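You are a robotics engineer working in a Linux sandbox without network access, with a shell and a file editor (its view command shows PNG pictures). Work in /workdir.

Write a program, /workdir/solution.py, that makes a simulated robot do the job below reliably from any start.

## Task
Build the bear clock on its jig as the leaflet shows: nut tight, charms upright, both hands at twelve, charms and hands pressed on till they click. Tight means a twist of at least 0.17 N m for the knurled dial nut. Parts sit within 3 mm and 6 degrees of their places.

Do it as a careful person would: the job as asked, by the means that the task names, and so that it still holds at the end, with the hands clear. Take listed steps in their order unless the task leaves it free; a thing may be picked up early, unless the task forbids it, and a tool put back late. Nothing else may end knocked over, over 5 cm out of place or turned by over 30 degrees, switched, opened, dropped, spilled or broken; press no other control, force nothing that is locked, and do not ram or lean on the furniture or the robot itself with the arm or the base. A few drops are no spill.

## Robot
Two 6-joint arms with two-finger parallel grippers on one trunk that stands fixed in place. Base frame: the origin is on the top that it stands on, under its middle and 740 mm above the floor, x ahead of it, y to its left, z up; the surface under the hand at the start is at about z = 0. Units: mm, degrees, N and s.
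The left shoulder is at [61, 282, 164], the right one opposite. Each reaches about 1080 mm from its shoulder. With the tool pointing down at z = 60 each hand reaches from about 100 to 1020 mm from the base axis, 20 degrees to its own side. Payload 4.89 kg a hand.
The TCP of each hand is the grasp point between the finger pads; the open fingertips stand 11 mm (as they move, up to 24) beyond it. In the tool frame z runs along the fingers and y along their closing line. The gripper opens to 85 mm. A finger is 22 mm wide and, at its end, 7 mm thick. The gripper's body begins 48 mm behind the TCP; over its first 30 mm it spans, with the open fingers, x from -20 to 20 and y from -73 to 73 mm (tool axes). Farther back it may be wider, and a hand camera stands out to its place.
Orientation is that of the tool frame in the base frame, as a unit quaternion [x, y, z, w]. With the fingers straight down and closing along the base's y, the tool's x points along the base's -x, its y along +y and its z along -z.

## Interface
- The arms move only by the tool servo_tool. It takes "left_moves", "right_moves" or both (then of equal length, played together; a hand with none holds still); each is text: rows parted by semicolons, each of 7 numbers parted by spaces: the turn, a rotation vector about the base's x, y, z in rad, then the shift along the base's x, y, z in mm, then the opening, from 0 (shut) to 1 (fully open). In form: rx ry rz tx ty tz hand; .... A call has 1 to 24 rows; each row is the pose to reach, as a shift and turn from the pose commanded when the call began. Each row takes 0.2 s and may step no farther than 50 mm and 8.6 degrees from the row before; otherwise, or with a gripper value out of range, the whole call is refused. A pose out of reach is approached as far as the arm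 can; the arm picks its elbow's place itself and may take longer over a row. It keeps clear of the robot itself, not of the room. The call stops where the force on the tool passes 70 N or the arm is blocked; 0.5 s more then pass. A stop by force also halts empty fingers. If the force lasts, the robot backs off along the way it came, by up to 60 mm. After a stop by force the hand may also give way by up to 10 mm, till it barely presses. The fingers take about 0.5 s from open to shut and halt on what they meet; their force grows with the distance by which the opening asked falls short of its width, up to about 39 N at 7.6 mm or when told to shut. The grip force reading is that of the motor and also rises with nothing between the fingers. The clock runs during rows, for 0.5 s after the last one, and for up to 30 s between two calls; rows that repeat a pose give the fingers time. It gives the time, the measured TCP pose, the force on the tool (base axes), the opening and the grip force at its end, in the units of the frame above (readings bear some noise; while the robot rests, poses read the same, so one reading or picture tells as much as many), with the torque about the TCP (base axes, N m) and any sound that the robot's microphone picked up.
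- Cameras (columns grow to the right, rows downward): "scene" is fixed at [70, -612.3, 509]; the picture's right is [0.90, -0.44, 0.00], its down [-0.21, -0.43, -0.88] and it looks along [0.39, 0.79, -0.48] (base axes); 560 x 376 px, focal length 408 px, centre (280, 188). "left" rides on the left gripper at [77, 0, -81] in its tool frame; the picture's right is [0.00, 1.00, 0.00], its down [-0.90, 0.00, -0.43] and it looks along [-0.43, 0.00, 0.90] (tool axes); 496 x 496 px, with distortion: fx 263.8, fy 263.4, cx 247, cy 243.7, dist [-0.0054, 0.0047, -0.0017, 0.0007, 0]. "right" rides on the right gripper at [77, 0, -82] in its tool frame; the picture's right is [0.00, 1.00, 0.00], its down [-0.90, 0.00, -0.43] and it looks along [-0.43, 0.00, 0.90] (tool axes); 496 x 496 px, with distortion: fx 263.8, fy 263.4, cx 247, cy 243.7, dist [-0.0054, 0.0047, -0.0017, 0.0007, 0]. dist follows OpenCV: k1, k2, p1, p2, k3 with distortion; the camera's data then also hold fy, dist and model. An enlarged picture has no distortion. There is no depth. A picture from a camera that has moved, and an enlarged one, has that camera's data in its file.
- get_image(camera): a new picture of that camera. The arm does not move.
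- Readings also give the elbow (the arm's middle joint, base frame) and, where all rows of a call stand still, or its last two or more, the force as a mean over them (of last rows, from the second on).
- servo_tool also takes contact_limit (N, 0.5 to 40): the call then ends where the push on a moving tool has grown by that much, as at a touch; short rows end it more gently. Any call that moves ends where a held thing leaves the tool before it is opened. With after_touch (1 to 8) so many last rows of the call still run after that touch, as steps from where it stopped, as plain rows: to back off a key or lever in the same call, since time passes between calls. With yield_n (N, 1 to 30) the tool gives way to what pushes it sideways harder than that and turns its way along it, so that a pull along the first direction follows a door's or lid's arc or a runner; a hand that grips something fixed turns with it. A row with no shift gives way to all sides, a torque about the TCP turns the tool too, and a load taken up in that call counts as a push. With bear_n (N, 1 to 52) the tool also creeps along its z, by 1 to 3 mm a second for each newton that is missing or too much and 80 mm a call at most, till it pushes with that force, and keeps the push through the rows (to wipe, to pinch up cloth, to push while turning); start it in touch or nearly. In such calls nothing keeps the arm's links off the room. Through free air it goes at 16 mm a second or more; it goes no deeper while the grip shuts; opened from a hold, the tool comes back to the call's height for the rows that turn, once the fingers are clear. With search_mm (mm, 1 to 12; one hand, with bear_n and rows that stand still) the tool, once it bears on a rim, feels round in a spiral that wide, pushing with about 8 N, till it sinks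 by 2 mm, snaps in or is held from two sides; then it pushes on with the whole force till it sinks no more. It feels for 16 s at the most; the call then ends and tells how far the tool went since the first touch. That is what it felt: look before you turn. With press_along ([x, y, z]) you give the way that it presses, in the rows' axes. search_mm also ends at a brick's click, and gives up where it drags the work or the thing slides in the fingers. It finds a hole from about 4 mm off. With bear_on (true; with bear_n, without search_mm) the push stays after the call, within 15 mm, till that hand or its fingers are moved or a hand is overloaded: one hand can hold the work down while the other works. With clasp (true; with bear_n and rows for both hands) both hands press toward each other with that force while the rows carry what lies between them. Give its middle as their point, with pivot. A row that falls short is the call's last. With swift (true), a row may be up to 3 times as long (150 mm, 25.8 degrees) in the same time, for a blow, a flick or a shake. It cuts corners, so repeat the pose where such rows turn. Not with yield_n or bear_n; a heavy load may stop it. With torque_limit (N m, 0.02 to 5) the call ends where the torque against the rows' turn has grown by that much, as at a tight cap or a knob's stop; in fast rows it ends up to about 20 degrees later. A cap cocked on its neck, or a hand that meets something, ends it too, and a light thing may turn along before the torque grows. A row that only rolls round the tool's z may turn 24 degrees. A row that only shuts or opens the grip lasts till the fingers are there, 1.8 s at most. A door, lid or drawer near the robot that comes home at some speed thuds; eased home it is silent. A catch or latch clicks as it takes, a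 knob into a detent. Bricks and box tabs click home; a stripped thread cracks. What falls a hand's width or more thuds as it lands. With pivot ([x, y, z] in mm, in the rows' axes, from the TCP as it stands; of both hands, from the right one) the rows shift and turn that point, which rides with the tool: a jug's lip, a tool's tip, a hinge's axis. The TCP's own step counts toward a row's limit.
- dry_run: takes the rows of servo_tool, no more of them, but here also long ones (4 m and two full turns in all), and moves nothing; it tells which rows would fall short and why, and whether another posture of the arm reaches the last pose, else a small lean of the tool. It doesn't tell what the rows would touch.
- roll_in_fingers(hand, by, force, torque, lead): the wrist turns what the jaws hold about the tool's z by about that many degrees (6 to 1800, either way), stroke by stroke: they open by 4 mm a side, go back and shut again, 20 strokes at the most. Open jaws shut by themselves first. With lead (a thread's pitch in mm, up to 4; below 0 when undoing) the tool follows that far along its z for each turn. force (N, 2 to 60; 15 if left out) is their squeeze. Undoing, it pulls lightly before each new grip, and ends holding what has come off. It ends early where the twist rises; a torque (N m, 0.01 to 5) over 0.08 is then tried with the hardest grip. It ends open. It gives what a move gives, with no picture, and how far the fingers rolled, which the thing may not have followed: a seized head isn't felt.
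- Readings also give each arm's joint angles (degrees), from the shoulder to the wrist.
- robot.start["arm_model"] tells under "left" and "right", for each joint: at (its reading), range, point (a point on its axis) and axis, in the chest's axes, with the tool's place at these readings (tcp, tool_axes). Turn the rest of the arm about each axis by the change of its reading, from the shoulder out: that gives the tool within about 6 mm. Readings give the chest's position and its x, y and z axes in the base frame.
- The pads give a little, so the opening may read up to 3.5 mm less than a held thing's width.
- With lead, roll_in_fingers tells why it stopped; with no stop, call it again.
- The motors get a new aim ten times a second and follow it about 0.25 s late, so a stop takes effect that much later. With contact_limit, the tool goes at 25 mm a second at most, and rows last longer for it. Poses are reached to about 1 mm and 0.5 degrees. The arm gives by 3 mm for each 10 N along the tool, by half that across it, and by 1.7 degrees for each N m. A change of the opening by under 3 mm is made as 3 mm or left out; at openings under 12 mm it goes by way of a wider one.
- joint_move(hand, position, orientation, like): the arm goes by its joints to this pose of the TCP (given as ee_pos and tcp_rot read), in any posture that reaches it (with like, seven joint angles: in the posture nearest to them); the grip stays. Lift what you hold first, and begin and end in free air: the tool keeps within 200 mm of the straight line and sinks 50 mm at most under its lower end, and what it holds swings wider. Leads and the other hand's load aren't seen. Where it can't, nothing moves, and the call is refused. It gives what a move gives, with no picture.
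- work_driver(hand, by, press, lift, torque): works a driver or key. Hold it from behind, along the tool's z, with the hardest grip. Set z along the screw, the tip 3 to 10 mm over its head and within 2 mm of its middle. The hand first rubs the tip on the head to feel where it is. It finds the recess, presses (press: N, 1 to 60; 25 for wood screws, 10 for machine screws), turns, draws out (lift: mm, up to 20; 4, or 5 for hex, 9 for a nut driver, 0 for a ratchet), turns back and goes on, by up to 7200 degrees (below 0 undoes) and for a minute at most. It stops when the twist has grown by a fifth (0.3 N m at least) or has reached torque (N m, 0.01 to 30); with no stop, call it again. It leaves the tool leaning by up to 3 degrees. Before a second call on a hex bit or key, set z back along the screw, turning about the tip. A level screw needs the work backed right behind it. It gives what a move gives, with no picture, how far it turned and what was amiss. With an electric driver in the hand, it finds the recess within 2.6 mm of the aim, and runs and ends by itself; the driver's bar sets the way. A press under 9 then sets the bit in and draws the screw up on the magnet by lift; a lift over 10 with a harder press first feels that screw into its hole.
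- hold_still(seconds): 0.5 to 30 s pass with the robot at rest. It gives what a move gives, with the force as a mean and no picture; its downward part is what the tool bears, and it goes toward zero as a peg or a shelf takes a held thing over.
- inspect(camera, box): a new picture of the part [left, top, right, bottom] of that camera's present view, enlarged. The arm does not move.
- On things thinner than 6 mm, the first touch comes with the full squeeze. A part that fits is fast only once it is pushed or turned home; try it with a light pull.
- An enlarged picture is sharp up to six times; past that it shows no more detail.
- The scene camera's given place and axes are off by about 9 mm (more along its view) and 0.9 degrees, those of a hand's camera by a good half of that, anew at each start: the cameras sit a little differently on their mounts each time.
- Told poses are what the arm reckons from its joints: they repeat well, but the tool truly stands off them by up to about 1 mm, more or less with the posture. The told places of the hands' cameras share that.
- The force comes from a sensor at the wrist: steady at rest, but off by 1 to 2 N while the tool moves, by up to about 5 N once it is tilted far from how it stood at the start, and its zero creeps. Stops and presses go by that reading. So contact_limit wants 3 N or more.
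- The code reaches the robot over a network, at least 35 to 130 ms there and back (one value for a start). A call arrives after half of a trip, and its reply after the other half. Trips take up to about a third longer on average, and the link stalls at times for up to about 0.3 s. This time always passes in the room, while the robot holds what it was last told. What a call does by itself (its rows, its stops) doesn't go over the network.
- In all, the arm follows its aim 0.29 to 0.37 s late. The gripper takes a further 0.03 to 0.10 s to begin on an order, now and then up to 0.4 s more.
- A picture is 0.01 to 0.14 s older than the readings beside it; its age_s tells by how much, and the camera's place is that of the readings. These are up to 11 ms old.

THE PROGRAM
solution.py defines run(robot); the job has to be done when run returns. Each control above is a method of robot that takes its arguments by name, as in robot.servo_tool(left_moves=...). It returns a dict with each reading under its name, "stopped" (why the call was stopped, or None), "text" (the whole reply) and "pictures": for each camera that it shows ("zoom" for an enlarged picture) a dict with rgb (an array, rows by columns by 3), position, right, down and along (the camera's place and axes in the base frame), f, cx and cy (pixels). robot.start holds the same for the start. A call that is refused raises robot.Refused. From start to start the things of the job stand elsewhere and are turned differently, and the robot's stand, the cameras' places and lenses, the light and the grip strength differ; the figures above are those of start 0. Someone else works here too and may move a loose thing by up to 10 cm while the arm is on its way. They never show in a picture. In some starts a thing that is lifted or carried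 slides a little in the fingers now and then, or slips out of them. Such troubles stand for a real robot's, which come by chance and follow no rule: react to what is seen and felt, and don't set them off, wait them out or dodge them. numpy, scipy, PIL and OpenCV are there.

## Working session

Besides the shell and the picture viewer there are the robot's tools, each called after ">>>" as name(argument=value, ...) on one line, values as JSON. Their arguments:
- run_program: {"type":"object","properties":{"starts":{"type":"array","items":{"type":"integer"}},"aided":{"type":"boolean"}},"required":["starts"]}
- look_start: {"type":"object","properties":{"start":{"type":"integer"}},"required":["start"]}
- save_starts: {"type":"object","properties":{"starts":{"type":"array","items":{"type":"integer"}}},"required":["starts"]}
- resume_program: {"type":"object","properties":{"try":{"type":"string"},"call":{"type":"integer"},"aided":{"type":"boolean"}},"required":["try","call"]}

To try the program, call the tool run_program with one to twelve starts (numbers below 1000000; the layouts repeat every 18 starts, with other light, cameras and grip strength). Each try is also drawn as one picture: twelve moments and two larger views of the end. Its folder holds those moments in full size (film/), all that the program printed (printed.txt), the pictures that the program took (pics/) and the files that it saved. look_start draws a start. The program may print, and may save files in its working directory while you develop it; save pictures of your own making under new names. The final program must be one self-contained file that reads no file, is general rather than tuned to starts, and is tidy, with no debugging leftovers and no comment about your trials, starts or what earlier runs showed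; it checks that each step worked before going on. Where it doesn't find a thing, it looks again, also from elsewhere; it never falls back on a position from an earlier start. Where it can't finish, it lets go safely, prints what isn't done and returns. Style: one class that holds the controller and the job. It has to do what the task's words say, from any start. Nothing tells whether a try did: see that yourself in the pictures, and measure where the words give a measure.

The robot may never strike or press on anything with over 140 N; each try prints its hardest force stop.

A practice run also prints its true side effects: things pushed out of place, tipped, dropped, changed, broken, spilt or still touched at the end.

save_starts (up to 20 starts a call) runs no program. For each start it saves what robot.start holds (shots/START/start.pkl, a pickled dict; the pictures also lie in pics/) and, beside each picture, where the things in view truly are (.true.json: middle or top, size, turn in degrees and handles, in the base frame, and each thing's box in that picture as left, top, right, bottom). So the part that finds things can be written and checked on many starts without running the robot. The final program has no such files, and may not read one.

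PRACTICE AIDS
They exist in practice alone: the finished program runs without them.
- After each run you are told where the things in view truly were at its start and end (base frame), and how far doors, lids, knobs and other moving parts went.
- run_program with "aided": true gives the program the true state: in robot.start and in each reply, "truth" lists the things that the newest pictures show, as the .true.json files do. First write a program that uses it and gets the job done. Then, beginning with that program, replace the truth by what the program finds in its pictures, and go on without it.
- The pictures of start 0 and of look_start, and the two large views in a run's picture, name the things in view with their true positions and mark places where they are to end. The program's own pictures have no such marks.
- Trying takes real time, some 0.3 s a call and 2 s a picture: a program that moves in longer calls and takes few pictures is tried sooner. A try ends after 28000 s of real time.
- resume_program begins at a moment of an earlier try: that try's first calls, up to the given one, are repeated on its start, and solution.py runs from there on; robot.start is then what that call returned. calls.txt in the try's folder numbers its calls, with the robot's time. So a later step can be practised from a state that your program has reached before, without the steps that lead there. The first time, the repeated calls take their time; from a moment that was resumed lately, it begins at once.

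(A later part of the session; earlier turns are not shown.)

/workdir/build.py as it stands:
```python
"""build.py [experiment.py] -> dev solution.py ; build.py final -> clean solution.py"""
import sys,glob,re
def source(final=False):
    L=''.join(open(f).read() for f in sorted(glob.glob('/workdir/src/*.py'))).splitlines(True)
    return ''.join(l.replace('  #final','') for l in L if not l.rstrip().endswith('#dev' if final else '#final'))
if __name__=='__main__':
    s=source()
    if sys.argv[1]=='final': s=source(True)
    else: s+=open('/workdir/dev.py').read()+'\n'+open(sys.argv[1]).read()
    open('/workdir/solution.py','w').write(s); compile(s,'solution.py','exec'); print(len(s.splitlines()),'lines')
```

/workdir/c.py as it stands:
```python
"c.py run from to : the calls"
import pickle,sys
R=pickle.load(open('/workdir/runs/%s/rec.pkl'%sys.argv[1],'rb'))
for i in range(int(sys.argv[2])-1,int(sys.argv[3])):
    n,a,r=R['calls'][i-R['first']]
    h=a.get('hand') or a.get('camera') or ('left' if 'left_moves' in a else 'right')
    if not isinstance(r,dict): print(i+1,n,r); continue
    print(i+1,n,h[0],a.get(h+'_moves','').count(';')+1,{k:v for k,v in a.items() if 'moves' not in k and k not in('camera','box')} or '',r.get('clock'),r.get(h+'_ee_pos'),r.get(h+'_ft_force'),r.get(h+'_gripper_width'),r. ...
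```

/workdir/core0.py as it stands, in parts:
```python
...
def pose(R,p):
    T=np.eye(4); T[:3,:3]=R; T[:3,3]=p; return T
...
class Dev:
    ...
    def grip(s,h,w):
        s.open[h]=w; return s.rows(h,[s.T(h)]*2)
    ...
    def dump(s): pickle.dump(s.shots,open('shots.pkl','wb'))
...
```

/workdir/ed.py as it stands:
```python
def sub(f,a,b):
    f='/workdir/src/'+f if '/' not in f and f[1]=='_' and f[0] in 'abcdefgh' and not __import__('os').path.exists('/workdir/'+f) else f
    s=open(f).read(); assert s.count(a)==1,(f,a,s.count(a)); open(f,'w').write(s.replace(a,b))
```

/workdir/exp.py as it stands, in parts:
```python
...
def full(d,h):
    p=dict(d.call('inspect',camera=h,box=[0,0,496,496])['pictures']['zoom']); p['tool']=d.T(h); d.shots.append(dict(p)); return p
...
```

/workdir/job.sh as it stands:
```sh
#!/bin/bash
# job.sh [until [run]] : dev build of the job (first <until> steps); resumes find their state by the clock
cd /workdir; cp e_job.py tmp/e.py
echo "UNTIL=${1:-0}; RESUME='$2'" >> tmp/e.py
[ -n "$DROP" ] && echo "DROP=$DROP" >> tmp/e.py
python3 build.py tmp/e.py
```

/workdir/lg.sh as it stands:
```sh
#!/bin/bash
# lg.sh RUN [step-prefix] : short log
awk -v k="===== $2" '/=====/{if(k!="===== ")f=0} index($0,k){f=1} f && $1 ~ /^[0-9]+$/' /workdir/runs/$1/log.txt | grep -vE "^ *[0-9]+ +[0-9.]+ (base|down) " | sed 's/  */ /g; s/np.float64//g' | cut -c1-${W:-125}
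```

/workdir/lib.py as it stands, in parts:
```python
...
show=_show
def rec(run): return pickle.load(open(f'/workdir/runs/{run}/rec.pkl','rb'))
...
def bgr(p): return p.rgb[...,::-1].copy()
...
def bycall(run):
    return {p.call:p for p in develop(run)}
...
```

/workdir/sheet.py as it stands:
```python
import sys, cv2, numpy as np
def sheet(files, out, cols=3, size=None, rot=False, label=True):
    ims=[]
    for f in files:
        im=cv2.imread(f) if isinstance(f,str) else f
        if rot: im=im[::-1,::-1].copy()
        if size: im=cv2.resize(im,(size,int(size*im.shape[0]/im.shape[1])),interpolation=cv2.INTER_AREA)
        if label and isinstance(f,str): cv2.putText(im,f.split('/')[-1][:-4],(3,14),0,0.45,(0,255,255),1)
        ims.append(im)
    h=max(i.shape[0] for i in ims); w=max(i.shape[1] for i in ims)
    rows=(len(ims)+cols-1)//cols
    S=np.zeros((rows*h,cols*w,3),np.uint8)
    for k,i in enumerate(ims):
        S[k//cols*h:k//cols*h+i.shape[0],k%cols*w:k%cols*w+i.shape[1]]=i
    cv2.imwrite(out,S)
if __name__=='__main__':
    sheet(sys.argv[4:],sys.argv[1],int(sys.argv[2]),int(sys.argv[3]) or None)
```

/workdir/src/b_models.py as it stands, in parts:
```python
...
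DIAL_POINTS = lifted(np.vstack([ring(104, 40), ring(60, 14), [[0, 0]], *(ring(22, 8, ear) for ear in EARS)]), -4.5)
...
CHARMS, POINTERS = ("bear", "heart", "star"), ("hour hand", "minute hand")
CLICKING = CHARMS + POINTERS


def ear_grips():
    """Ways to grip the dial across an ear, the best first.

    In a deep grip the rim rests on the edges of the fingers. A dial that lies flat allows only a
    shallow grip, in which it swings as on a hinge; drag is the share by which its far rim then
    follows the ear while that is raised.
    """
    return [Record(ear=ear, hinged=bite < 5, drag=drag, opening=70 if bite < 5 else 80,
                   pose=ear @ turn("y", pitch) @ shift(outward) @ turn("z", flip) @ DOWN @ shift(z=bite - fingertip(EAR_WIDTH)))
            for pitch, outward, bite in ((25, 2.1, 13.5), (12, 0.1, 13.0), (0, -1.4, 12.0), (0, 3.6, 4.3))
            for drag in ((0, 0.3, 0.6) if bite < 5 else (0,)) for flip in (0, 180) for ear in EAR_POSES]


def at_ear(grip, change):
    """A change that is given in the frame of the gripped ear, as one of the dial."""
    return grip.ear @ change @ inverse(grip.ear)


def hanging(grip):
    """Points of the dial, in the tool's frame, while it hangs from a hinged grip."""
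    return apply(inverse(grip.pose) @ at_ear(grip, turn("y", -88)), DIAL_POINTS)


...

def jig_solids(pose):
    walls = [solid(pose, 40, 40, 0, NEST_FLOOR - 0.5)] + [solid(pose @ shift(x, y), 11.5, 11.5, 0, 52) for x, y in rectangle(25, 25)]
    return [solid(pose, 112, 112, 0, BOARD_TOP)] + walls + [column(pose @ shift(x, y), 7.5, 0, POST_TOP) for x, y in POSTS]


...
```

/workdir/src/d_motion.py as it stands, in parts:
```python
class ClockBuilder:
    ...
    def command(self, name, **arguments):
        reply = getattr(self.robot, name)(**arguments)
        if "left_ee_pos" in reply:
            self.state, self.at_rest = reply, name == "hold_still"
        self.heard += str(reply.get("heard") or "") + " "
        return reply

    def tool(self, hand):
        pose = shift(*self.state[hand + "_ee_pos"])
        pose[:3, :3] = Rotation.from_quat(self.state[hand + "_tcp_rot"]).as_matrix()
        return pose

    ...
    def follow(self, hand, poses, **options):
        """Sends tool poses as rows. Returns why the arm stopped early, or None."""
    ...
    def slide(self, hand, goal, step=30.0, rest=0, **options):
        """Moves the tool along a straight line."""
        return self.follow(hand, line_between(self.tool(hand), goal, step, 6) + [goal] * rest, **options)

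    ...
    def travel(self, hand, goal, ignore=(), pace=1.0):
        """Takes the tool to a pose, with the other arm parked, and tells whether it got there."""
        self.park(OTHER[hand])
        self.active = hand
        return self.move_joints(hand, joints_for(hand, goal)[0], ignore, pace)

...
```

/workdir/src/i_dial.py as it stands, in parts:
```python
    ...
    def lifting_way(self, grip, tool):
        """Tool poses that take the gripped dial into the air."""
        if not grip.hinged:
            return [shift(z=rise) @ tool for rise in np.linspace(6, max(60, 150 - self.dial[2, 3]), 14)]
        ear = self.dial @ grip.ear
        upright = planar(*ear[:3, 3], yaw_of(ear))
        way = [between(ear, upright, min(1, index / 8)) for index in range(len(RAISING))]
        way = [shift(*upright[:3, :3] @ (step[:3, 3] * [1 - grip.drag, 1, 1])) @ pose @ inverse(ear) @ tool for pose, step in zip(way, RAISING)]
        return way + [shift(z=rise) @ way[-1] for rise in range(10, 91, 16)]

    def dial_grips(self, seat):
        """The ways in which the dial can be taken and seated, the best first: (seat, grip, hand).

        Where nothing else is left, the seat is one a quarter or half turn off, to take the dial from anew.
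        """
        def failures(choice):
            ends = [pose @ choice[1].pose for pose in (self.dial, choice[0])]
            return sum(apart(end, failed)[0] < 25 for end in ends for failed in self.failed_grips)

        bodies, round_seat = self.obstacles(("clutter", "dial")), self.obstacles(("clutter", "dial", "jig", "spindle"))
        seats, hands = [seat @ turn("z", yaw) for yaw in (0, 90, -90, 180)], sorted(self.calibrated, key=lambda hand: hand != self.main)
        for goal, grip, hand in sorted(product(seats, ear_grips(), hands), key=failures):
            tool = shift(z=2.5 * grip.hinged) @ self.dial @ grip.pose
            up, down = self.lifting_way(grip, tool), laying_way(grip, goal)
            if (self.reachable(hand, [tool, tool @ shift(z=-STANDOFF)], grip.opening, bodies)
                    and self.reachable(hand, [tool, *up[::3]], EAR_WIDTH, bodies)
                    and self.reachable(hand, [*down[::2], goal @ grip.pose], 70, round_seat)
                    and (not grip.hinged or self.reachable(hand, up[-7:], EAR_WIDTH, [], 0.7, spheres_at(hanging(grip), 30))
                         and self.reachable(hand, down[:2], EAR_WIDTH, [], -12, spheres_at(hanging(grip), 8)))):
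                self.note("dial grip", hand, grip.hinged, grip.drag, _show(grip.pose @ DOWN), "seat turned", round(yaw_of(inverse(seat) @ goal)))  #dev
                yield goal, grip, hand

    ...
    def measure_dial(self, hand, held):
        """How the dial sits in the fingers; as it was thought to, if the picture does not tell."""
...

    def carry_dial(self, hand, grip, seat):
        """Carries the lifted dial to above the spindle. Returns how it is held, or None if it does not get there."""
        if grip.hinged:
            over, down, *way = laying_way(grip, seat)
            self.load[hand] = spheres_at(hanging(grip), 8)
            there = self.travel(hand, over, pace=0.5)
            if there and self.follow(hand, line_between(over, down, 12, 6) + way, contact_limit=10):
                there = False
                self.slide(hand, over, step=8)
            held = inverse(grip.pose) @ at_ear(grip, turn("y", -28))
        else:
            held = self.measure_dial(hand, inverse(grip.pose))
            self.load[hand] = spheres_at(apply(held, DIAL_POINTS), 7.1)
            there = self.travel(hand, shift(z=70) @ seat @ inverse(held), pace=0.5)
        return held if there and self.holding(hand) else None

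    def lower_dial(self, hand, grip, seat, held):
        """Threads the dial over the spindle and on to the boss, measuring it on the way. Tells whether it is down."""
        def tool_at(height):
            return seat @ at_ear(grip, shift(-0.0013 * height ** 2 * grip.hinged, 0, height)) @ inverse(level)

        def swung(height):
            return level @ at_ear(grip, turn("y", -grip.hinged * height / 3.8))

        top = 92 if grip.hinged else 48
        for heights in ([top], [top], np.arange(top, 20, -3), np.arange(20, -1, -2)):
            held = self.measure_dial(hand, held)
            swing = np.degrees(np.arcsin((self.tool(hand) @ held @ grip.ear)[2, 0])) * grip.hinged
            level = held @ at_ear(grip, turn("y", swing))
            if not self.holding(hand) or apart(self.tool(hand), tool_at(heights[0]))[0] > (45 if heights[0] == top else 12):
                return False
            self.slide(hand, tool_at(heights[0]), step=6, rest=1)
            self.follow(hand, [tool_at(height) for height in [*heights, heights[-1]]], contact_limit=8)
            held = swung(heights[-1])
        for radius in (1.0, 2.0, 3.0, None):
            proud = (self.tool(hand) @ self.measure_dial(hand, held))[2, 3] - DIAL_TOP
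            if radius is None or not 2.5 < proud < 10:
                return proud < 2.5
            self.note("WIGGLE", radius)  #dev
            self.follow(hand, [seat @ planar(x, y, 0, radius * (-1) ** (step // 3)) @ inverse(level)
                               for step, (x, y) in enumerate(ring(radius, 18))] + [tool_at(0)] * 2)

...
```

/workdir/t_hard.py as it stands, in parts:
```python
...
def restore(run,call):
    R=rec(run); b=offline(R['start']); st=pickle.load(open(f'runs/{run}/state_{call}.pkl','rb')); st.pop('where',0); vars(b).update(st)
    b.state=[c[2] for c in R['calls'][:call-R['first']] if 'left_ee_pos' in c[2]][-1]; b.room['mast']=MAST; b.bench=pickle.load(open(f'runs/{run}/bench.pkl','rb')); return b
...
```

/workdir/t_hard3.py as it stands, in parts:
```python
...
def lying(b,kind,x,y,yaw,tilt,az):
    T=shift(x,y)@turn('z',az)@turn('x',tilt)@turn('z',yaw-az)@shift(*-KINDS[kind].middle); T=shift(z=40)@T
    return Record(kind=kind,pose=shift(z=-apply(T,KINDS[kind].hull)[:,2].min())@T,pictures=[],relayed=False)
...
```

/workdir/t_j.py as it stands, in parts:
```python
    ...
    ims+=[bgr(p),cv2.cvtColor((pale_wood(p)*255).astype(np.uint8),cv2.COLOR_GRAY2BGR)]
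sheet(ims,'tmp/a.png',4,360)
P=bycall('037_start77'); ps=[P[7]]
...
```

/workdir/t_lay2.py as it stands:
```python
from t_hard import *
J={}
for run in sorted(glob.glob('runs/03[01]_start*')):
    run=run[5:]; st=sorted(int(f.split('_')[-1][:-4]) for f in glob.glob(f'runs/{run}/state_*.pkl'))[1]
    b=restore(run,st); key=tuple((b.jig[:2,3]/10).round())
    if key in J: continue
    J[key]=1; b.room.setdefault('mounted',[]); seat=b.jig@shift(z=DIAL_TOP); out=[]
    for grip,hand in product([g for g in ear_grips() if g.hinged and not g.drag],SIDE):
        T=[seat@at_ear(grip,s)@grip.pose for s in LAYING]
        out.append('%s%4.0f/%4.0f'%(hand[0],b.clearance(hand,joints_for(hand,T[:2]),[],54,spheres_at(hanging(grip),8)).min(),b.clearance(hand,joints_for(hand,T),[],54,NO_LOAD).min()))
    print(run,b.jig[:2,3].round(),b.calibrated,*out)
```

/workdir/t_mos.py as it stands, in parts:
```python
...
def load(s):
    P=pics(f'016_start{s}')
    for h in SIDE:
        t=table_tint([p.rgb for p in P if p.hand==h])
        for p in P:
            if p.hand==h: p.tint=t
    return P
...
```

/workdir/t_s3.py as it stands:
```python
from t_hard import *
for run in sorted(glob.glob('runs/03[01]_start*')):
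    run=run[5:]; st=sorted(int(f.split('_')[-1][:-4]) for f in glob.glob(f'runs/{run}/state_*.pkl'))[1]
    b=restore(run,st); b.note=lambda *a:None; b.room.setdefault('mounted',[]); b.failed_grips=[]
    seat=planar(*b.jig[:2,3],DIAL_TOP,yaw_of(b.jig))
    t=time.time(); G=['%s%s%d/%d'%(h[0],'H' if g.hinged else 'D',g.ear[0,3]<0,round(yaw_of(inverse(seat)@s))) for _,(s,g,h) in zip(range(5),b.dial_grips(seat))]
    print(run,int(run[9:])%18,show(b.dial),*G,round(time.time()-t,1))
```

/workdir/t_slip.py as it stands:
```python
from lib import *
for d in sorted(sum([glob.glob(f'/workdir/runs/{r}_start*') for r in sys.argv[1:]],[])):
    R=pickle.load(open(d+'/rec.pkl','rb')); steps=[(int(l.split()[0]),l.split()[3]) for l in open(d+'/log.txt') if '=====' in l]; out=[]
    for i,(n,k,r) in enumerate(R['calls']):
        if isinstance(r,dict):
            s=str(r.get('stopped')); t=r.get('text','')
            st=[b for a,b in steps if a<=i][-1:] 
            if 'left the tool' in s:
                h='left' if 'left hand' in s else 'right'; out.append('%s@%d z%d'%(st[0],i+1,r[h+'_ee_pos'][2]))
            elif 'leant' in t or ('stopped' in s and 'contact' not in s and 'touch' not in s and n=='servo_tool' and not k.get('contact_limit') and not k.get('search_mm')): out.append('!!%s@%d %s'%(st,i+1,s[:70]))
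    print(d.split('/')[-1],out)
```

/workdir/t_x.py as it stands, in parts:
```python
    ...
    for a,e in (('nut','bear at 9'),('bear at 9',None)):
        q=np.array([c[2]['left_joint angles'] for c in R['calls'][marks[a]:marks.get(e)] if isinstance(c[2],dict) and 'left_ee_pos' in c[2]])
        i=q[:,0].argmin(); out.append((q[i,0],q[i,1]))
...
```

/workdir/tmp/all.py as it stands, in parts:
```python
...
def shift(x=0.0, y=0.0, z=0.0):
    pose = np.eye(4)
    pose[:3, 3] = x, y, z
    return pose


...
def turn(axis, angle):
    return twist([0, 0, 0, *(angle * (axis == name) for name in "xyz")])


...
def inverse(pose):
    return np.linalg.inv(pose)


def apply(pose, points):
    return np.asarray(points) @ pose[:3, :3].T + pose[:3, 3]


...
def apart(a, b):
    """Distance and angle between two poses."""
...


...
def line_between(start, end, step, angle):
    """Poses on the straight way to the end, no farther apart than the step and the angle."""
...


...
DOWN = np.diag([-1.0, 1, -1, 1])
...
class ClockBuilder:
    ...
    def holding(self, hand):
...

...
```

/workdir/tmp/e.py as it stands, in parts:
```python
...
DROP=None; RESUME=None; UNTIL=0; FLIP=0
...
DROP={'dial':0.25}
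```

```bash
cd /workdir && export OMP_NUM_THREADS=1; grep -c "TEST DROP" runs/040_*/log.txt | tr '\n' ' '; W=150 ./lg.sh 040_start98 dial | head -50; python3 t_slip.py 040 | cut -c1-200
```

```text
runs/040_start75/log.txt:1 runs/040_start77/log.txt:1 runs/040_start84/log.txt:1 runs/040_start85/log.txt:1 runs/040_start86/log.txt:1 runs/040_start87/log.txt:1 runs/040_start88/log.txt:1 runs/040_start89/log.txt:1 runs/040_start92/log.txt:1 runs/040_start93/log.txt:1 runs/040_start98/log.txt:1 runs/040_start99/log.txt:1  96 148.7 ===== dial
 104 167.5 spindle 0.61 (0.5 0.7 0.7 yaw 1.2 tilt 0.0)
 110 176.2 dial again 0.88 (274.7 616.9 51.5 yaw -83.6 tilt 19.9)
 110 176.2 dial grip left True 0.3 (-78.8 89.8 11.2 yaw 131.2 tilt 0.0) seat turned 0
 115 181.5 dial standoff 1.0 (273.9 616.2 51.4 yaw -83.6 tilt 19.7)
 118 186.1 shut 54.0 54.0
 121 195.6 TEST DROP [274.4 536.6 394. ]
 123 199.1 MOVE FAILED left dropped 273.17 4.78 ce: [0.5, 0.6, -0.2]
 131 210.5 dial again 0.11 (195.2 448.6 31.2 yaw 0.7 tilt 0.3)
 131 210.5 dial [(1.51), (1.46), 0.0] (291.1 558.9 62.8 yaw -100.6 tilt 22.3)
 131 210.5 dial grip left True 0.3 (-78.8 89.8 11.2 yaw 131.2 tilt 0.0) seat turned 0
 136 220.0 dial standoff 1.0 (290.6 558.9 62.5 yaw -100.7 tilt 22.2)
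 139 225.4 shut 54.0 54.0
 143 239.6 MOVE FAILED left stopped in row 6 (left hand): the force on the tool passed its limit at 75 N (the readings are from after the stop); the c
 152 252.0 dial again 0.08 (129.4 194.3 28.0 yaw 1.3 tilt 4.7)
 152 252.0 dial [(1.52), (1.48), 0.0] (248.5 218.8 56.7 yaw -75.4 tilt 18.3)
 152 252.0 dial grip left False 0 (-79.5 90.6 0.5 yaw 131.2 tilt 25.0) seat turned 0
 157 262.1 dial standoff 1.0 (247.9 218.7 56.5 yaw -75.4 tilt 18.3)
 160 267.4 shut 53.5 54.0
 163 272.1 dial held 0.23 (239.4 222.7 153.1 yaw -79.3 tilt 14.6) (-6.9 -6.6 1.5 yaw -3.6 tilt 3.6)
 167 281.5 dial held 0.98 (303.2 364.3 104.0 yaw -90.0 tilt 18.4) (-3.6 -1.9 -37.8 yaw -1.1 tilt 18.3)
 171 286.1 dial held 0.97 (306.5 362.3 93.6 yaw -88.7 tilt 12.7) (-1.1 0.7 -26.1 yaw -0.1 tilt 12.9)
 175 290.4 dial held 0.97 (305.9 363.0 93.9 yaw -89.3 tilt 12.7) (-1.8 0.2 -24.8 yaw -0.6 tilt 12.4)
 179 296.5 dial held 0.95 (304.1 361.8 80.9 yaw -89.4 tilt 5.6) (-1.0 -1.1 -11.5 yaw -0.7 tilt 5.5)
 183 302.4 dial held 0.94 (305.1 361.5 71.5 yaw -89.1 tilt 0.1) (-0.0 -0.1 -0.1 yaw -0.2 tilt 0.1)
 191 313.5 dial again 0.88 (305.8 362.0 71.8 yaw -89.2 tilt 0.1)
040_start75 []
040_start77 []
040_start84 []
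040_start85 []
040_start86 []
040_start87 []
040_start88 ['movement@68 z74']
040_start89 []
040_start92 []
040_start93 []
040_start98 ["!!['dial']@140 None", "!!['dial']@143 stopped in row 6 (left hand): the force on the tool passed its limit a"]
040_start99 ['dial@119 z133']
```

```bash
cd /workdir && export OMP_NUM_THREADS=1; python3 c.py 040_start98 139 148 | cut -c1-330;  python3 - <<'E'
from lib import *
R=rec('040_start98')
for i in (139,140,141,142):
    n,k,r=R['calls'][i]; print(i+1,r['left_joint angles'],r['left_torque'],r['left_gripper_width'],r['text'][:260].replace('\n',' | '))
    rows=np.array([[float(x) for x in w.split()] for w in k['left_moves'].split(';')]); print((rows[:,3:6]+R['calls'][i-1][2]['left_ee_pos']).round()[::2].tolist())
A=bycall('040_start98')
sheet([bgr(A[c]) for c in (128,131,136,149)],'tmp/a.png',4,380)
E
W=150 ./lg.sh 040_start99 dial | head -40
```

```text
139 servo_tool l 2  225.4 [390.4, 617.7, 28.5] [-0.2, -0.2, 0.8] 54.0  
140 servo_tool l 22  230.6 [255.9, 536.9, 254.9] [0.9, 1.3, -0.7] 54.0  
141 servo_tool l 6  232.5 [255.5, 536.5, 345.4] [0.0, 0.3, -1.5] 54.0  
142 servo_tool l 22  237.9 [212.4, 276.9, 437.5] [0.1, 0.4, -1.3] 54.0  
143 servo_tool l 6  239.6 [225.3, 274.6, 384.8] [-0.5, 0.3, 1.6] 58.8  stopped in row 6 (left hand): the force on the tool passed its limit at 75 N (the readings
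144 servo_tool l 4  241.2 [214.4, 276.8, 439.9] [0.1, 0.1, 0.2] 0.0  
145 servo_tool l 2  242.5 [214.5, 276.8, 439.9] [0.0, 0.4, 0.1] 16.0  
146 servo_tool l 6  244.5 [214.2, 276.0, 489.8] [-0.1, 0.4, 0.6] 16.0  
147 servo_tool l 7  246.7 [286.1, 251.2, 293.4] [-0.7, 0.2, -0.3] 16.0  
148 hold_still r 1 {'seconds': 0.5} 247.8 [-74.0, -253.7, 637.2] [0.6, 0.4, -0.1] 61.9  
140 [-66.6, -45.7, 0.0, 130.4, 84.4, 90.2, -35.5] [0.13, 0.04, 0.18] 54.0 clock: 230.6 | left_ee_pos: [255.9, 536.9, 254.9] | left_tcp_rot: [-0.268, 0.963, -0.001, -0.003] | left_ft_force: [0.9, 1.3, -0.7] | left_torque: [0.13, 0.04, 0.18] | left_gripper_width: 54.0 | left_grip_force: 29.9 | left_joint angles: [-66.6, -45.7, 0.0, 130.4, 84.4, 90.
[[390.0, 618.0, 44.0], [386.0, 615.0, 76.0], [380.0, 611.0, 107.0], [371.0, 606.0, 136.0], [360.0, 599.0, 163.0], [348.0, 592.0, 187.0], [334.0, 583.0, 208.0], [319.0, 574.0, 225.0], [302.0, 564.0, 239.0], [284.0, 553.0, 249.0], [265.0, 542.0, 254.0]]
141 [-67.5, -43.5, 0.0, 116.5, 73.1, 89.5, -36.9] [0.01, -0.08, -0.01] 54.0 clock: 232.5 | left_ee_pos: [255.5, 536.5, 345.4] | left_tcp_rot: [-0.264, 0.965, -0.002, 0.004] | left_ft_force: [0.0, 0.3, -1.5] | left_torque: [0.01, -0.08, -0.01] | left_gripper_width: 54.0 | left_grip_force: 29.6 | left_joint angles: [-67.5, -43.5, 0.0, 116.5, 73.1, 89
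[[256.0, 537.0, 265.0], [256.0, 537.0, 297.0], [256.0, 537.0, 329.0]]
142 [3.4, -41.1, 0.0, 101.2, 60.2, 90.0, 46.0] [-0.02, -0.02, -0.02] 54.0 clock: 237.9 | left_ee_pos: [212.4, 276.9, 437.5] | left_tcp_rot: [-0.363, 0.932, 0.0, 0.001] | left_ft_force: [0.1, 0.4, -1.3] | left_torque: [-0.02, -0.02, -0.02] | left_gripper_width: 54.0 | left_grip_force: 29.5 | left_joint angles: [3.4, -41.1, 0.0, 101.2, 60.2, 90.0, 
[[256.0, 537.0, 366.0], [256.0, 538.0, 407.0], [256.0, 536.0, 445.0], [264.0, 519.0, 445.0], [275.0, 482.0, 444.0], [280.0, 444.0, 443.0], [279.0, 406.0, 442.0], [271.0, 369.0, 441.0], [257.0, 335.0, 440.0], [237.0, 304.0, 439.0], [213.0, 277.0, 437.0]]
143 [3.5, -43.2, 0.0, 110.5, 68.1, 89.7, 45.5] [-0.06, -0.03, -0.02] 58.8 clock: 239.6 | left_ee_pos: [225.3, 274.6, 384.8] | left_tcp_rot: [-0.359, 0.933, -0.005, 0.006] | left_ft_force: [-0.5, 0.3, 1.6] | left_torque: [-0.06, -0.03, -0.02] | left_gripper_width: 58.8 | left_grip_force: 0.0 | left_joint angles: [3.5, -43.2, 0.0, 110.5, 68.1, 89.7
[[214.0, 276.0, 418.0], [214.0, 276.0, 379.0], [213.0, 277.0, 337.0]]
 98 154.2 ===== dial
 104 163.8 spindle 0.62 (0.2 -0.3 -0.2 yaw 1.1 tilt 0.0)
 110 171.8 dial again 0.89 (244.2 605.9 69.8 yaw -78.6 tilt 0.1)
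 110 171.8 dial grip left False 0 (79.5 90.6 0.5 yaw 48.8 tilt 25.0) seat turned 0
 115 178.3 dial standoff 0.99 (243.6 605.9 69.8 yaw -78.5 tilt 0.1)
 118 183.4 shut 53.5 54.0
 119 186.2 TEST DROP [348.7 545.5 133.5]
 127 197.8 dial again 0.87 (247.7 604.3 69.8 yaw -78.3 tilt 0.1)
 127 197.8 dial grip left False 0 (79.5 90.6 0.5 yaw 48.8 tilt 25.0) seat turned 0
 132 205.6 dial standoff 0.98 (247.0 604.2 69.5 yaw -78.3 tilt 0.1)
 135 210.7 shut 53.5 54.0
 138 215.4 dial held 0.97 (246.5 603.0 132.9 yaw -77.6 tilt 8.6) (0.5 -0.9 -17.9 yaw 0.7 tilt 8.7)
 141 220.7 dial held 0.99 (305.8 361.2 136.5 yaw -89.3 tilt 2.2) (-0.9 -0.1 -4.1 yaw -0.1 tilt 2.1)
 145 225.2 dial held 0.99 (306.2 359.6 118.9 yaw -89.2 tilt 0.5) (-0.1 -0.0 -0.5 yaw 0.0 tilt 0.2)
 149 229.0 dial held 0.99 (306.4 359.6 119.0 yaw -89.3 tilt 0.2) (-0.0 -0.0 -0.3 yaw -0.0 tilt 0.2)
 153 234.6 dial held 0.99 (306.7 360.8 91.4 yaw -89.3 tilt 0.2) (-0.1 -0.1 -0.6 yaw 0.0 tilt 0.3)
 157 240.4 dial held 1.0 (306.4 359.8 72.0 yaw -89.2 tilt 0.1) (-0.0 0.4 -0.2 yaw -0.1 tilt 0.2)
 165 251.3 dial again 0.83 (306.8 359.6 72.2 yaw -89.3 tilt 0.1)
```

View /workdir/tmp/a.png

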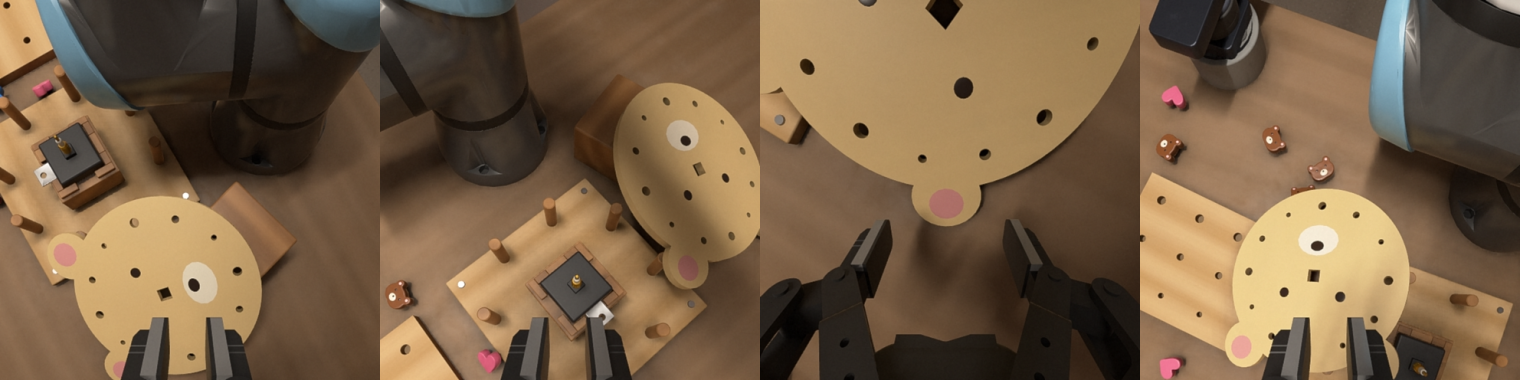

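```bash
cd /workdir && export OMP_NUM_THREADS=1; cat > solution.py <<'E'
import pickle
def run(robot):
    out=[]
    def pics():
        s=robot.hold_still(seconds=0.5)
        r=robot.inspect(camera='left',box=[0,0,496,496]); robot.inspect(camera='scene',box=[60,0,260,200]); out.append((s,r['pictures']))
    pics()
    for dz in (-30,-40):
        r=robot.servo_tool(left_moves=';'.join('0 0 0 0 0 %f 0'%(dz*k/10) for k in range(1,11)),contact_limit=5); print(r['left_ee_pos'],r['left_ft_force'],r['stopped'])
        pics()
    pickle.dump(out,open('out.pkl','wb'))
E
```

```text
(no output)
```

>>> resume_program(try="040_start98", call=142)

```text
start 98: the program ran to its end; ended at 246 s after 11 calls; force stops 0; side effects: clock dial is still touched; picture: runs/041_start98/film.png
truly, at the start (base frame, mm): clock movement middle [450.0, 169.0, 27.0], turned -87.0 degrees; bear dial middle [277.0, 615.0, 46.0], turned -83.0 degrees; knurled dial nut middle [476.0, 82.0, 5.0], turned -106.0 degrees; pegged bear middle [170.0, 197.0, 9.0], turned -14.0 degrees; pegged bear middle [113.0, 176.0, 9.0], turned 142.0 degrees; pegged bear middle [153.0, -24.0, 9.0], turned -13.0 degrees; pegged heart middle [302.0, 237.0, 8.0], turned 37.0 degrees; pegged heart middle [435.0, 329.0, 9.0], turned 2.0 degrees; pegged heart middle [86.0, -42.0, 9.0], turned -85.0 degrees; pegged heart middle [421.0, 78.0, 9.0], turned -19.0 degrees; pegged star middle [540.0, 139.0, 9.0], turned 94.0 degrees; pegged star middle [537.0, 33.0, 9.0], turned 122.0 degrees; pegged star middle [500.0, 312.0, 9.0], turned -151.0 degrees; pegged star middle [359.0, 217.0, 9.0], turned 47.0 degrees; hour hand middle [451.0, 23.0, 5.0], turned -79.0 degrees; minute hand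 middle [392.0, -71.0, 6.0], turned -66.0 degrees
truly, at the end (base frame, mm): clock movement middle [316.0, 360.0, 73.0], turned -89.0 degrees; bear dial middle [186.0, 250.0, 292.0], turned -62.0 degrees; knurled dial nut middle [476.0, 82.0, 5.0], turned -106.0 degrees; pegged bear middle [170.0, 197.0, 9.0], turned -14.0 degrees; pegged bear middle [113.0, 176.0, 9.0], turned 142.0 degrees; pegged bear middle [97.0, 103.0, 9.0], turned 42.0 degrees; pegged bear middle [153.0, -24.0, 9.0], turned -13.0 degrees; pegged heart middle [302.0, 237.0, 8.0], turned 37.0 degrees; pegged heart middle [435.0, 329.0, 9.0], turned 2.0 degrees; pegged heart middle [86.0, -42.0, 9.0], turned -85.0 degrees; pegged heart middle [421.0, 78.0, 9.0], turned -19.0 degrees; pegged star middle [540.0, 139.0, 9.0], turned 94.0 degrees; pegged star middle [537.0, 33.0, 9.0], turned 122.0 degrees; pegged star middle [500.0, 312.0, 9.0], turned -151.0 degrees; pegged star middle [359.0, 217.0, 9.0], turned 47.0 degrees; hour hand middle [451.0, 23.0, 5.0], turned -79.0 degrees
[214.0, 276.8, 417.7] [0.4, 0.1, -0.6] stopped in row 9 (left hand): the force on the tool changed by as much as was asked; the commanded pose now lies on the row's line, as far along as the tool got
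[214.0, 276.4, 417.2] [1.7, 0.1, 0.5] stopped in row 3 (left hand): the force on the tool changed by as much as was asked; the commanded pose now lies on the row's line, as far along as the tool got
```

```bash
cd /workdir && python3 - <<'E'
import cv2,glob
from sheet import sheet
f=sorted(glob.glob('runs/041_start98/pics/*.png'))[-6:-2]
sheet([cv2.imread(x) for x in f],'tmp/a.png',4,400)
E
```

```text
(no output)
```

View /workdir/tmp/a.png

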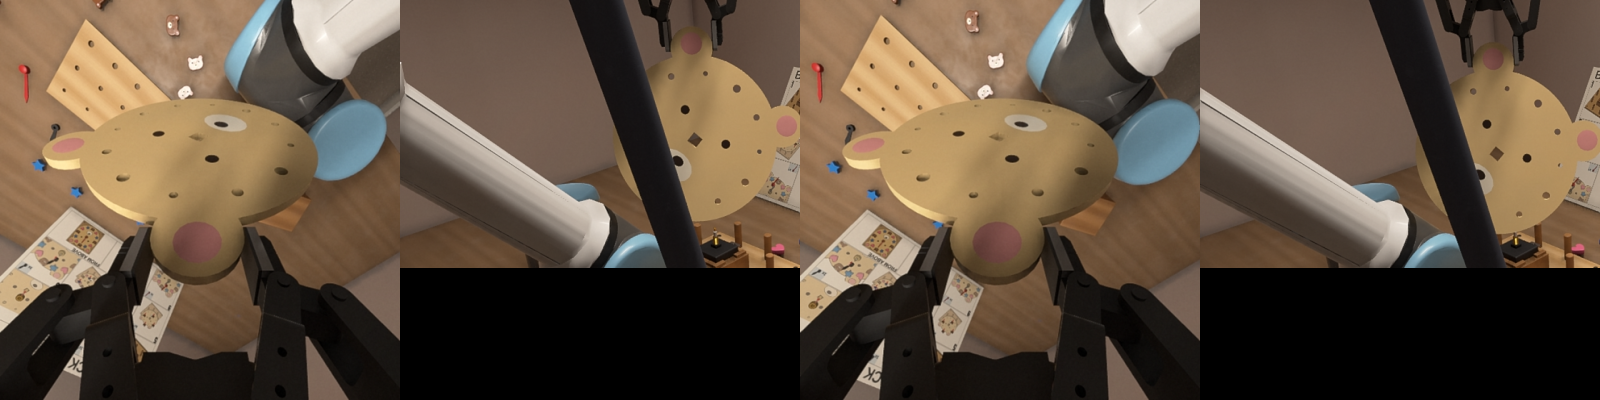

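```bash
cd /workdir && export OMP_NUM_THREADS=1; python3 - <<'E'
from ed import sub
f='/workdir/src/b_models.py'
s=open(f).read()
a=s.index('def hanging(grip)'); b=s.index('def jig_solids')
s=s[:a]+'''def swung(grip, angle):
    """The dial in the tool's frame, when it has swung down by an angle in the grip."""
    return inverse(grip.pose) @ at_ear(grip, turn("y", -angle))


def spheres_at(points, radius):
    return np.c_[points, np.full(len(points), radius)]


def laying_way(grip, seat, swing=HANGING):
    """Tool poses that bring the gripped dial to above its seat. One that hangs is leant with its back on the far posts."""
    steps = [shift(z=80)]
    if grip.hinged:
        steps = [shift(*apply(turn("y", -angle), [215.5 - angle / 3.65, 0, 4.5]) - [217.4, 0, 5.6]) for angle in np.linspace(swing, LEANING, 14)]
        steps = [shift(-30, 0, 75) @ steps[0], shift(-25, 0, 4) @ steps[0], *steps]
    return [seat @ at_ear(grip, step) @ grip.pose for step in steps]


'''+s[b:]
open(f,'w').write(s)
sub(f,'''CLICKING = CHARMS + POINTERS
''','''CLICKING = CHARMS + POINTERS

# A dial that swings in the grip: how steeply it hangs, and leans at last on the posts; the way of its ear up from lying.
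HANGING, LEANING = 72, 28
RAISING = [apply(turn("y", -angle), [224, 0, 0]) - [224, 0, 0] for angle in range(4, HANGING + 1, 4)]
''')
sub(f,'for drag in ((0, 0.3, 0.6) if','for drag in ((0, 0.4) if')
f='/workdir/src/i_dial.py'
sub(f,"(step[:3, 3] * [1 - grip.drag, 1, 1])","(step * [1 - grip.drag, 1, 1])")
sub(f,"for rise in range(10, 91, 16)]","for rise in range(10, 107, 16)]")
sub(f,'''            up, down = self.lifting_way(grip, tool), laying_way(grip, goal)
''','''            up, down, hanging = self.lifting_way(grip, tool), laying_way(grip, goal), apply(swung(grip, HANGING), DIAL_POINTS)
''')
sub(f,"0.7, spheres_at(hanging(grip), 30))","0.7, spheres_at(hanging, 24))")
sub(f,"-12, spheres_at(hanging(grip), 8)","-12, spheres_at(hanging, 8)")
s=open(f).read()
a=s.index('    def carry_dial'); b=s.index('    def lower_dial')
s=s[:a]+'''    def carry_dial(self, hand, grip, seat):
        """Carries the lifted dial to above the spindle. Returns how it is held, or None if it does not get there."""
        held = self.measure_dial(hand, swung(grip, HANGING * grip.hinged))
        self.load[hand] = spheres_at(apply(held, DIAL_POINTS), 7.1)
        if grip.hinged:
            outward = (self.tool(hand) @ held @ grip.ear)[:3, 0]
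            over, down, *way = laying_way(grip, seat, np.degrees(np.arccos(outward @ (self.tool(hand) @ swung(grip, 0) @ grip.ear)[:3, 0])))
            there, held = self.travel(hand, over, pace=0.5), swung(grip, LEANING)
            if there and self.follow(hand, line_between(over, down, 12, 6) + way, contact_limit=10):
                there = False
                self.slide(hand, over, step=8)
        else:
            there = self.travel(hand, shift(z=70) @ seat @ inverse(held), pace=0.5)
        return held if there and self.holding(hand) else None

'''+s[b:]
s=s.replace('''            outward = (self.tool(hand) @ held @ grip.ear)[:3, 0]
            over, down, *way = laying_way(grip, seat, np.degrees(np.arccos(outward @ (self.tool(hand) @ swung(grip, 0) @ grip.ear)[:3, 0])))
''','''            over, down, *way = laying_way(grip, seat, apart(held, swung(grip, 0))[1])
''')
s=s.replace('''        def swung(height):
            return level @ at_ear(grip, turn("y", -grip.hinged * height / 3.8))

''','').replace("held = swung(heights[-1])",'held = level @ at_ear(grip, turn("y", -grip.hinged * heights[-1] / 3.8))')
open(f,'w').write(s)
E
cat > t_h.py <<'E'
from t_hard import *
b=restore('040_start98',96); out=pickle.load(open('runs/041_start98/out.pkl','rb'))
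s,P=out[0]; b.state=s; b.command=lambda name,**k:{'pictures':P}; b.keep=lambda *a:None; b.at_rest=True
g=[g for g in ear_grips() if g.hinged][1]; print(show(g.pose@DOWN))
for a in (72,60,88,95):
    held=b.measure_dial('left',swung(g,a)); print(a,apart(held,swung(g,0))[1])
E
python3 t_h.py; python3 t_s3.py | sed 's/yaw//;s/tilt//' | grep H; sed -i 's/for s in LAYING\]/for s in []]+laying_way(grip,seat)/; s/hanging(grip)/apply(swung(grip,72),DIAL_POINTS)/' t_lay2.py; python3 t_lay2.py
```

```text
(-78.8 89.8 11.2 yaw 131.2 tilt 0.0)
dial held 0.9063829787234042 (179.5 249.6 311.6 yaw -88.8 tilt 72.3) (-0.9 -2.4 -1.1 yaw -0.3 tilt 0.2)
72 72.17739329654155
dial held 0.902127659574468 (179.5 249.6 311.6 yaw -88.8 tilt 72.3) (-2.1 -1.0 -25.5 yaw -0.3 tilt 12.2)
60 72.17828739979223
dial held 0.9063829787234042 (179.5 249.6 311.6 yaw -88.8 tilt 72.3) (-4.5 1.7 31.1 yaw -0.3 tilt 15.8)
88 72.1777917668571
dial held 0.9063829787234042 (179.5 249.6 311.6 yaw -88.8 tilt 72.3) (-7.9 5.6 44.4 yaw -0.3 tilt 22.8)
95 72.17750283797328
030_start62 8 (275.1 613.2 51.9  -83.7  19.9) lH0/-90 lH0/-90 lH0/-90 lH0/-90 lH1/180 0.9
031_start62 8 (275.1 613.3 51.9  -83.7  19.9) lH0/-90 lH0/-90 lH0/-90 lH0/-90 lH1/180 0.9
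031_start75 3 (498.6 447.5 9.7  141.0  0.2) lH0/0 lH1/0 lH0/0 lH1/0 lH0/0 0.3
030_start56 [305. 359.] {'left', 'right'} l -57/  62 r-inf/-inf l -14/  76 r  19/-inf l -57/  62 r-inf/-inf l -14/  76 r  19/-inf
030_start61 [254. 710.] {'left', 'right'} l  77/  75 r-inf/-inf l  44/  75 r-inf/-inf l  77/  75 r-inf/-inf l  44/  75 r-inf/-inf
030_start67 [305. 359.] {'left', 'right'} l -56/  62 r-inf/-inf l -14/  76 r  19/-inf l -56/  62 r-inf/-inf l -14/  76 r  19/-inf
030_start68 [306. 260.] {'left', 'right'} l -19/  75 r  53/  76 l  48/  76 r  78/  78 l -19/  75 r  53/  76 l  48/  76 r  78/  78
030_start69 [256. 309.] {'left', 'right'} l -71/  31 r  -7/  76 l -33/  72 r  21/  78 l -71/  31 r  -7/  76 l -33/  76 r  21/  78
030_start70 [304. 261.] {'left', 'right'} l -22/  75 r  51/  76 l  46/  76 r  78/  78 l -22/  75 r  51/  76 l  46/  76 r  78/  78
031_start75 [305. 158.] {'left', 'right'} l  78/  75 r  77/  75 l  77/  75 r  77/  76 l  78/  75 r  77/  75 l  77/  75 r  77/  76
031_start78 [255. 811.] {'left', 'right'} l  77/  75 r-inf/-inf l  77/  75 r-inf/-inf l  77/  75 r-inf/-inf l  77/  75 r-inf/-inf
```

```bash
cd /workdir && export OMP_NUM_THREADS=1; python3 - <<'E'
from ed import sub
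sub('/workdir/src/b_models.py','''steps = [shift(-30, 0, 75) @ steps[0], shift(-25, 0, 4) @ steps[0], *steps]''','''steps = [shift(*apply(turn("y", -swing), [out, 0, 14])) @ steps[0] for out in (75, 0)] + steps''')
E
python3 t_s3.py | sed 's/yaw//;s/tilt//' | grep H; python3 t_lay2.py | cut -c1-100
```

```text
030_start62 8 (275.1 613.2 51.9  -83.7  19.9) lH1/0 lH1/0 lH0/-90 lH0/-90 lH0/-90 0.6
031_start62 8 (275.1 613.3 51.9  -83.7  19.9) lH1/0 lH1/0 lH0/-90 lH0/-90 lH0/-90 0.6
031_start75 3 (498.6 447.5 9.7  141.0  0.2) lH0/0 lH1/0 lH0/0 lH1/0 lH0/0 0.3
030_start56 [305. 359.] {'right', 'left'} l -45/  72 r-inf/-inf l   5/  76 r  24/-inf l -45/  72 r-i
030_start61 [254. 710.] {'right', 'left'} l  78/  75 r-inf/-inf l  59/  75 r-inf/-inf l  78/  75 r-i
030_start67 [305. 359.] {'right', 'left'} l -45/  72 r-inf/-inf l   6/  76 r  24/-inf l -45/  72 r-i
030_start68 [306. 260.] {'right', 'left'} l  10/  75 r  65/  76 l  50/  76 r  78/  78 l  10/  75 r  
030_start69 [256. 309.] {'right', 'left'} l -82/  41 r   0/  77 l -25/  72 r  18/  78 l -82/  41 r  
030_start70 [304. 261.] {'right', 'left'} l   7/  75 r  62/  76 l  48/  76 r  78/  78 l   7/  75 r  
031_start75 [305. 158.] {'right', 'left'} l  78/  75 r  77/  75 l  78/  75 r  77/  76 l  78/  75 r  
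031_start78 [255. 811.] {'right', 'left'} l  77/  75 r-inf/-inf l  77/  75 r-inf/-inf l  77/  75 r-i
```

```bash
cd /workdir && export OMP_NUM_THREADS=1; sed -i 's/EAR_WIDTH, \[\], -12, spheres_at/EAR_WIDTH, [], -5, spheres_at/' src/i_dial.py; ./job.sh 2; python3 -m pyflakes solution.py 2>&1 | head
```

```text
2115 lines
python3.13: No module named pyflakes
```

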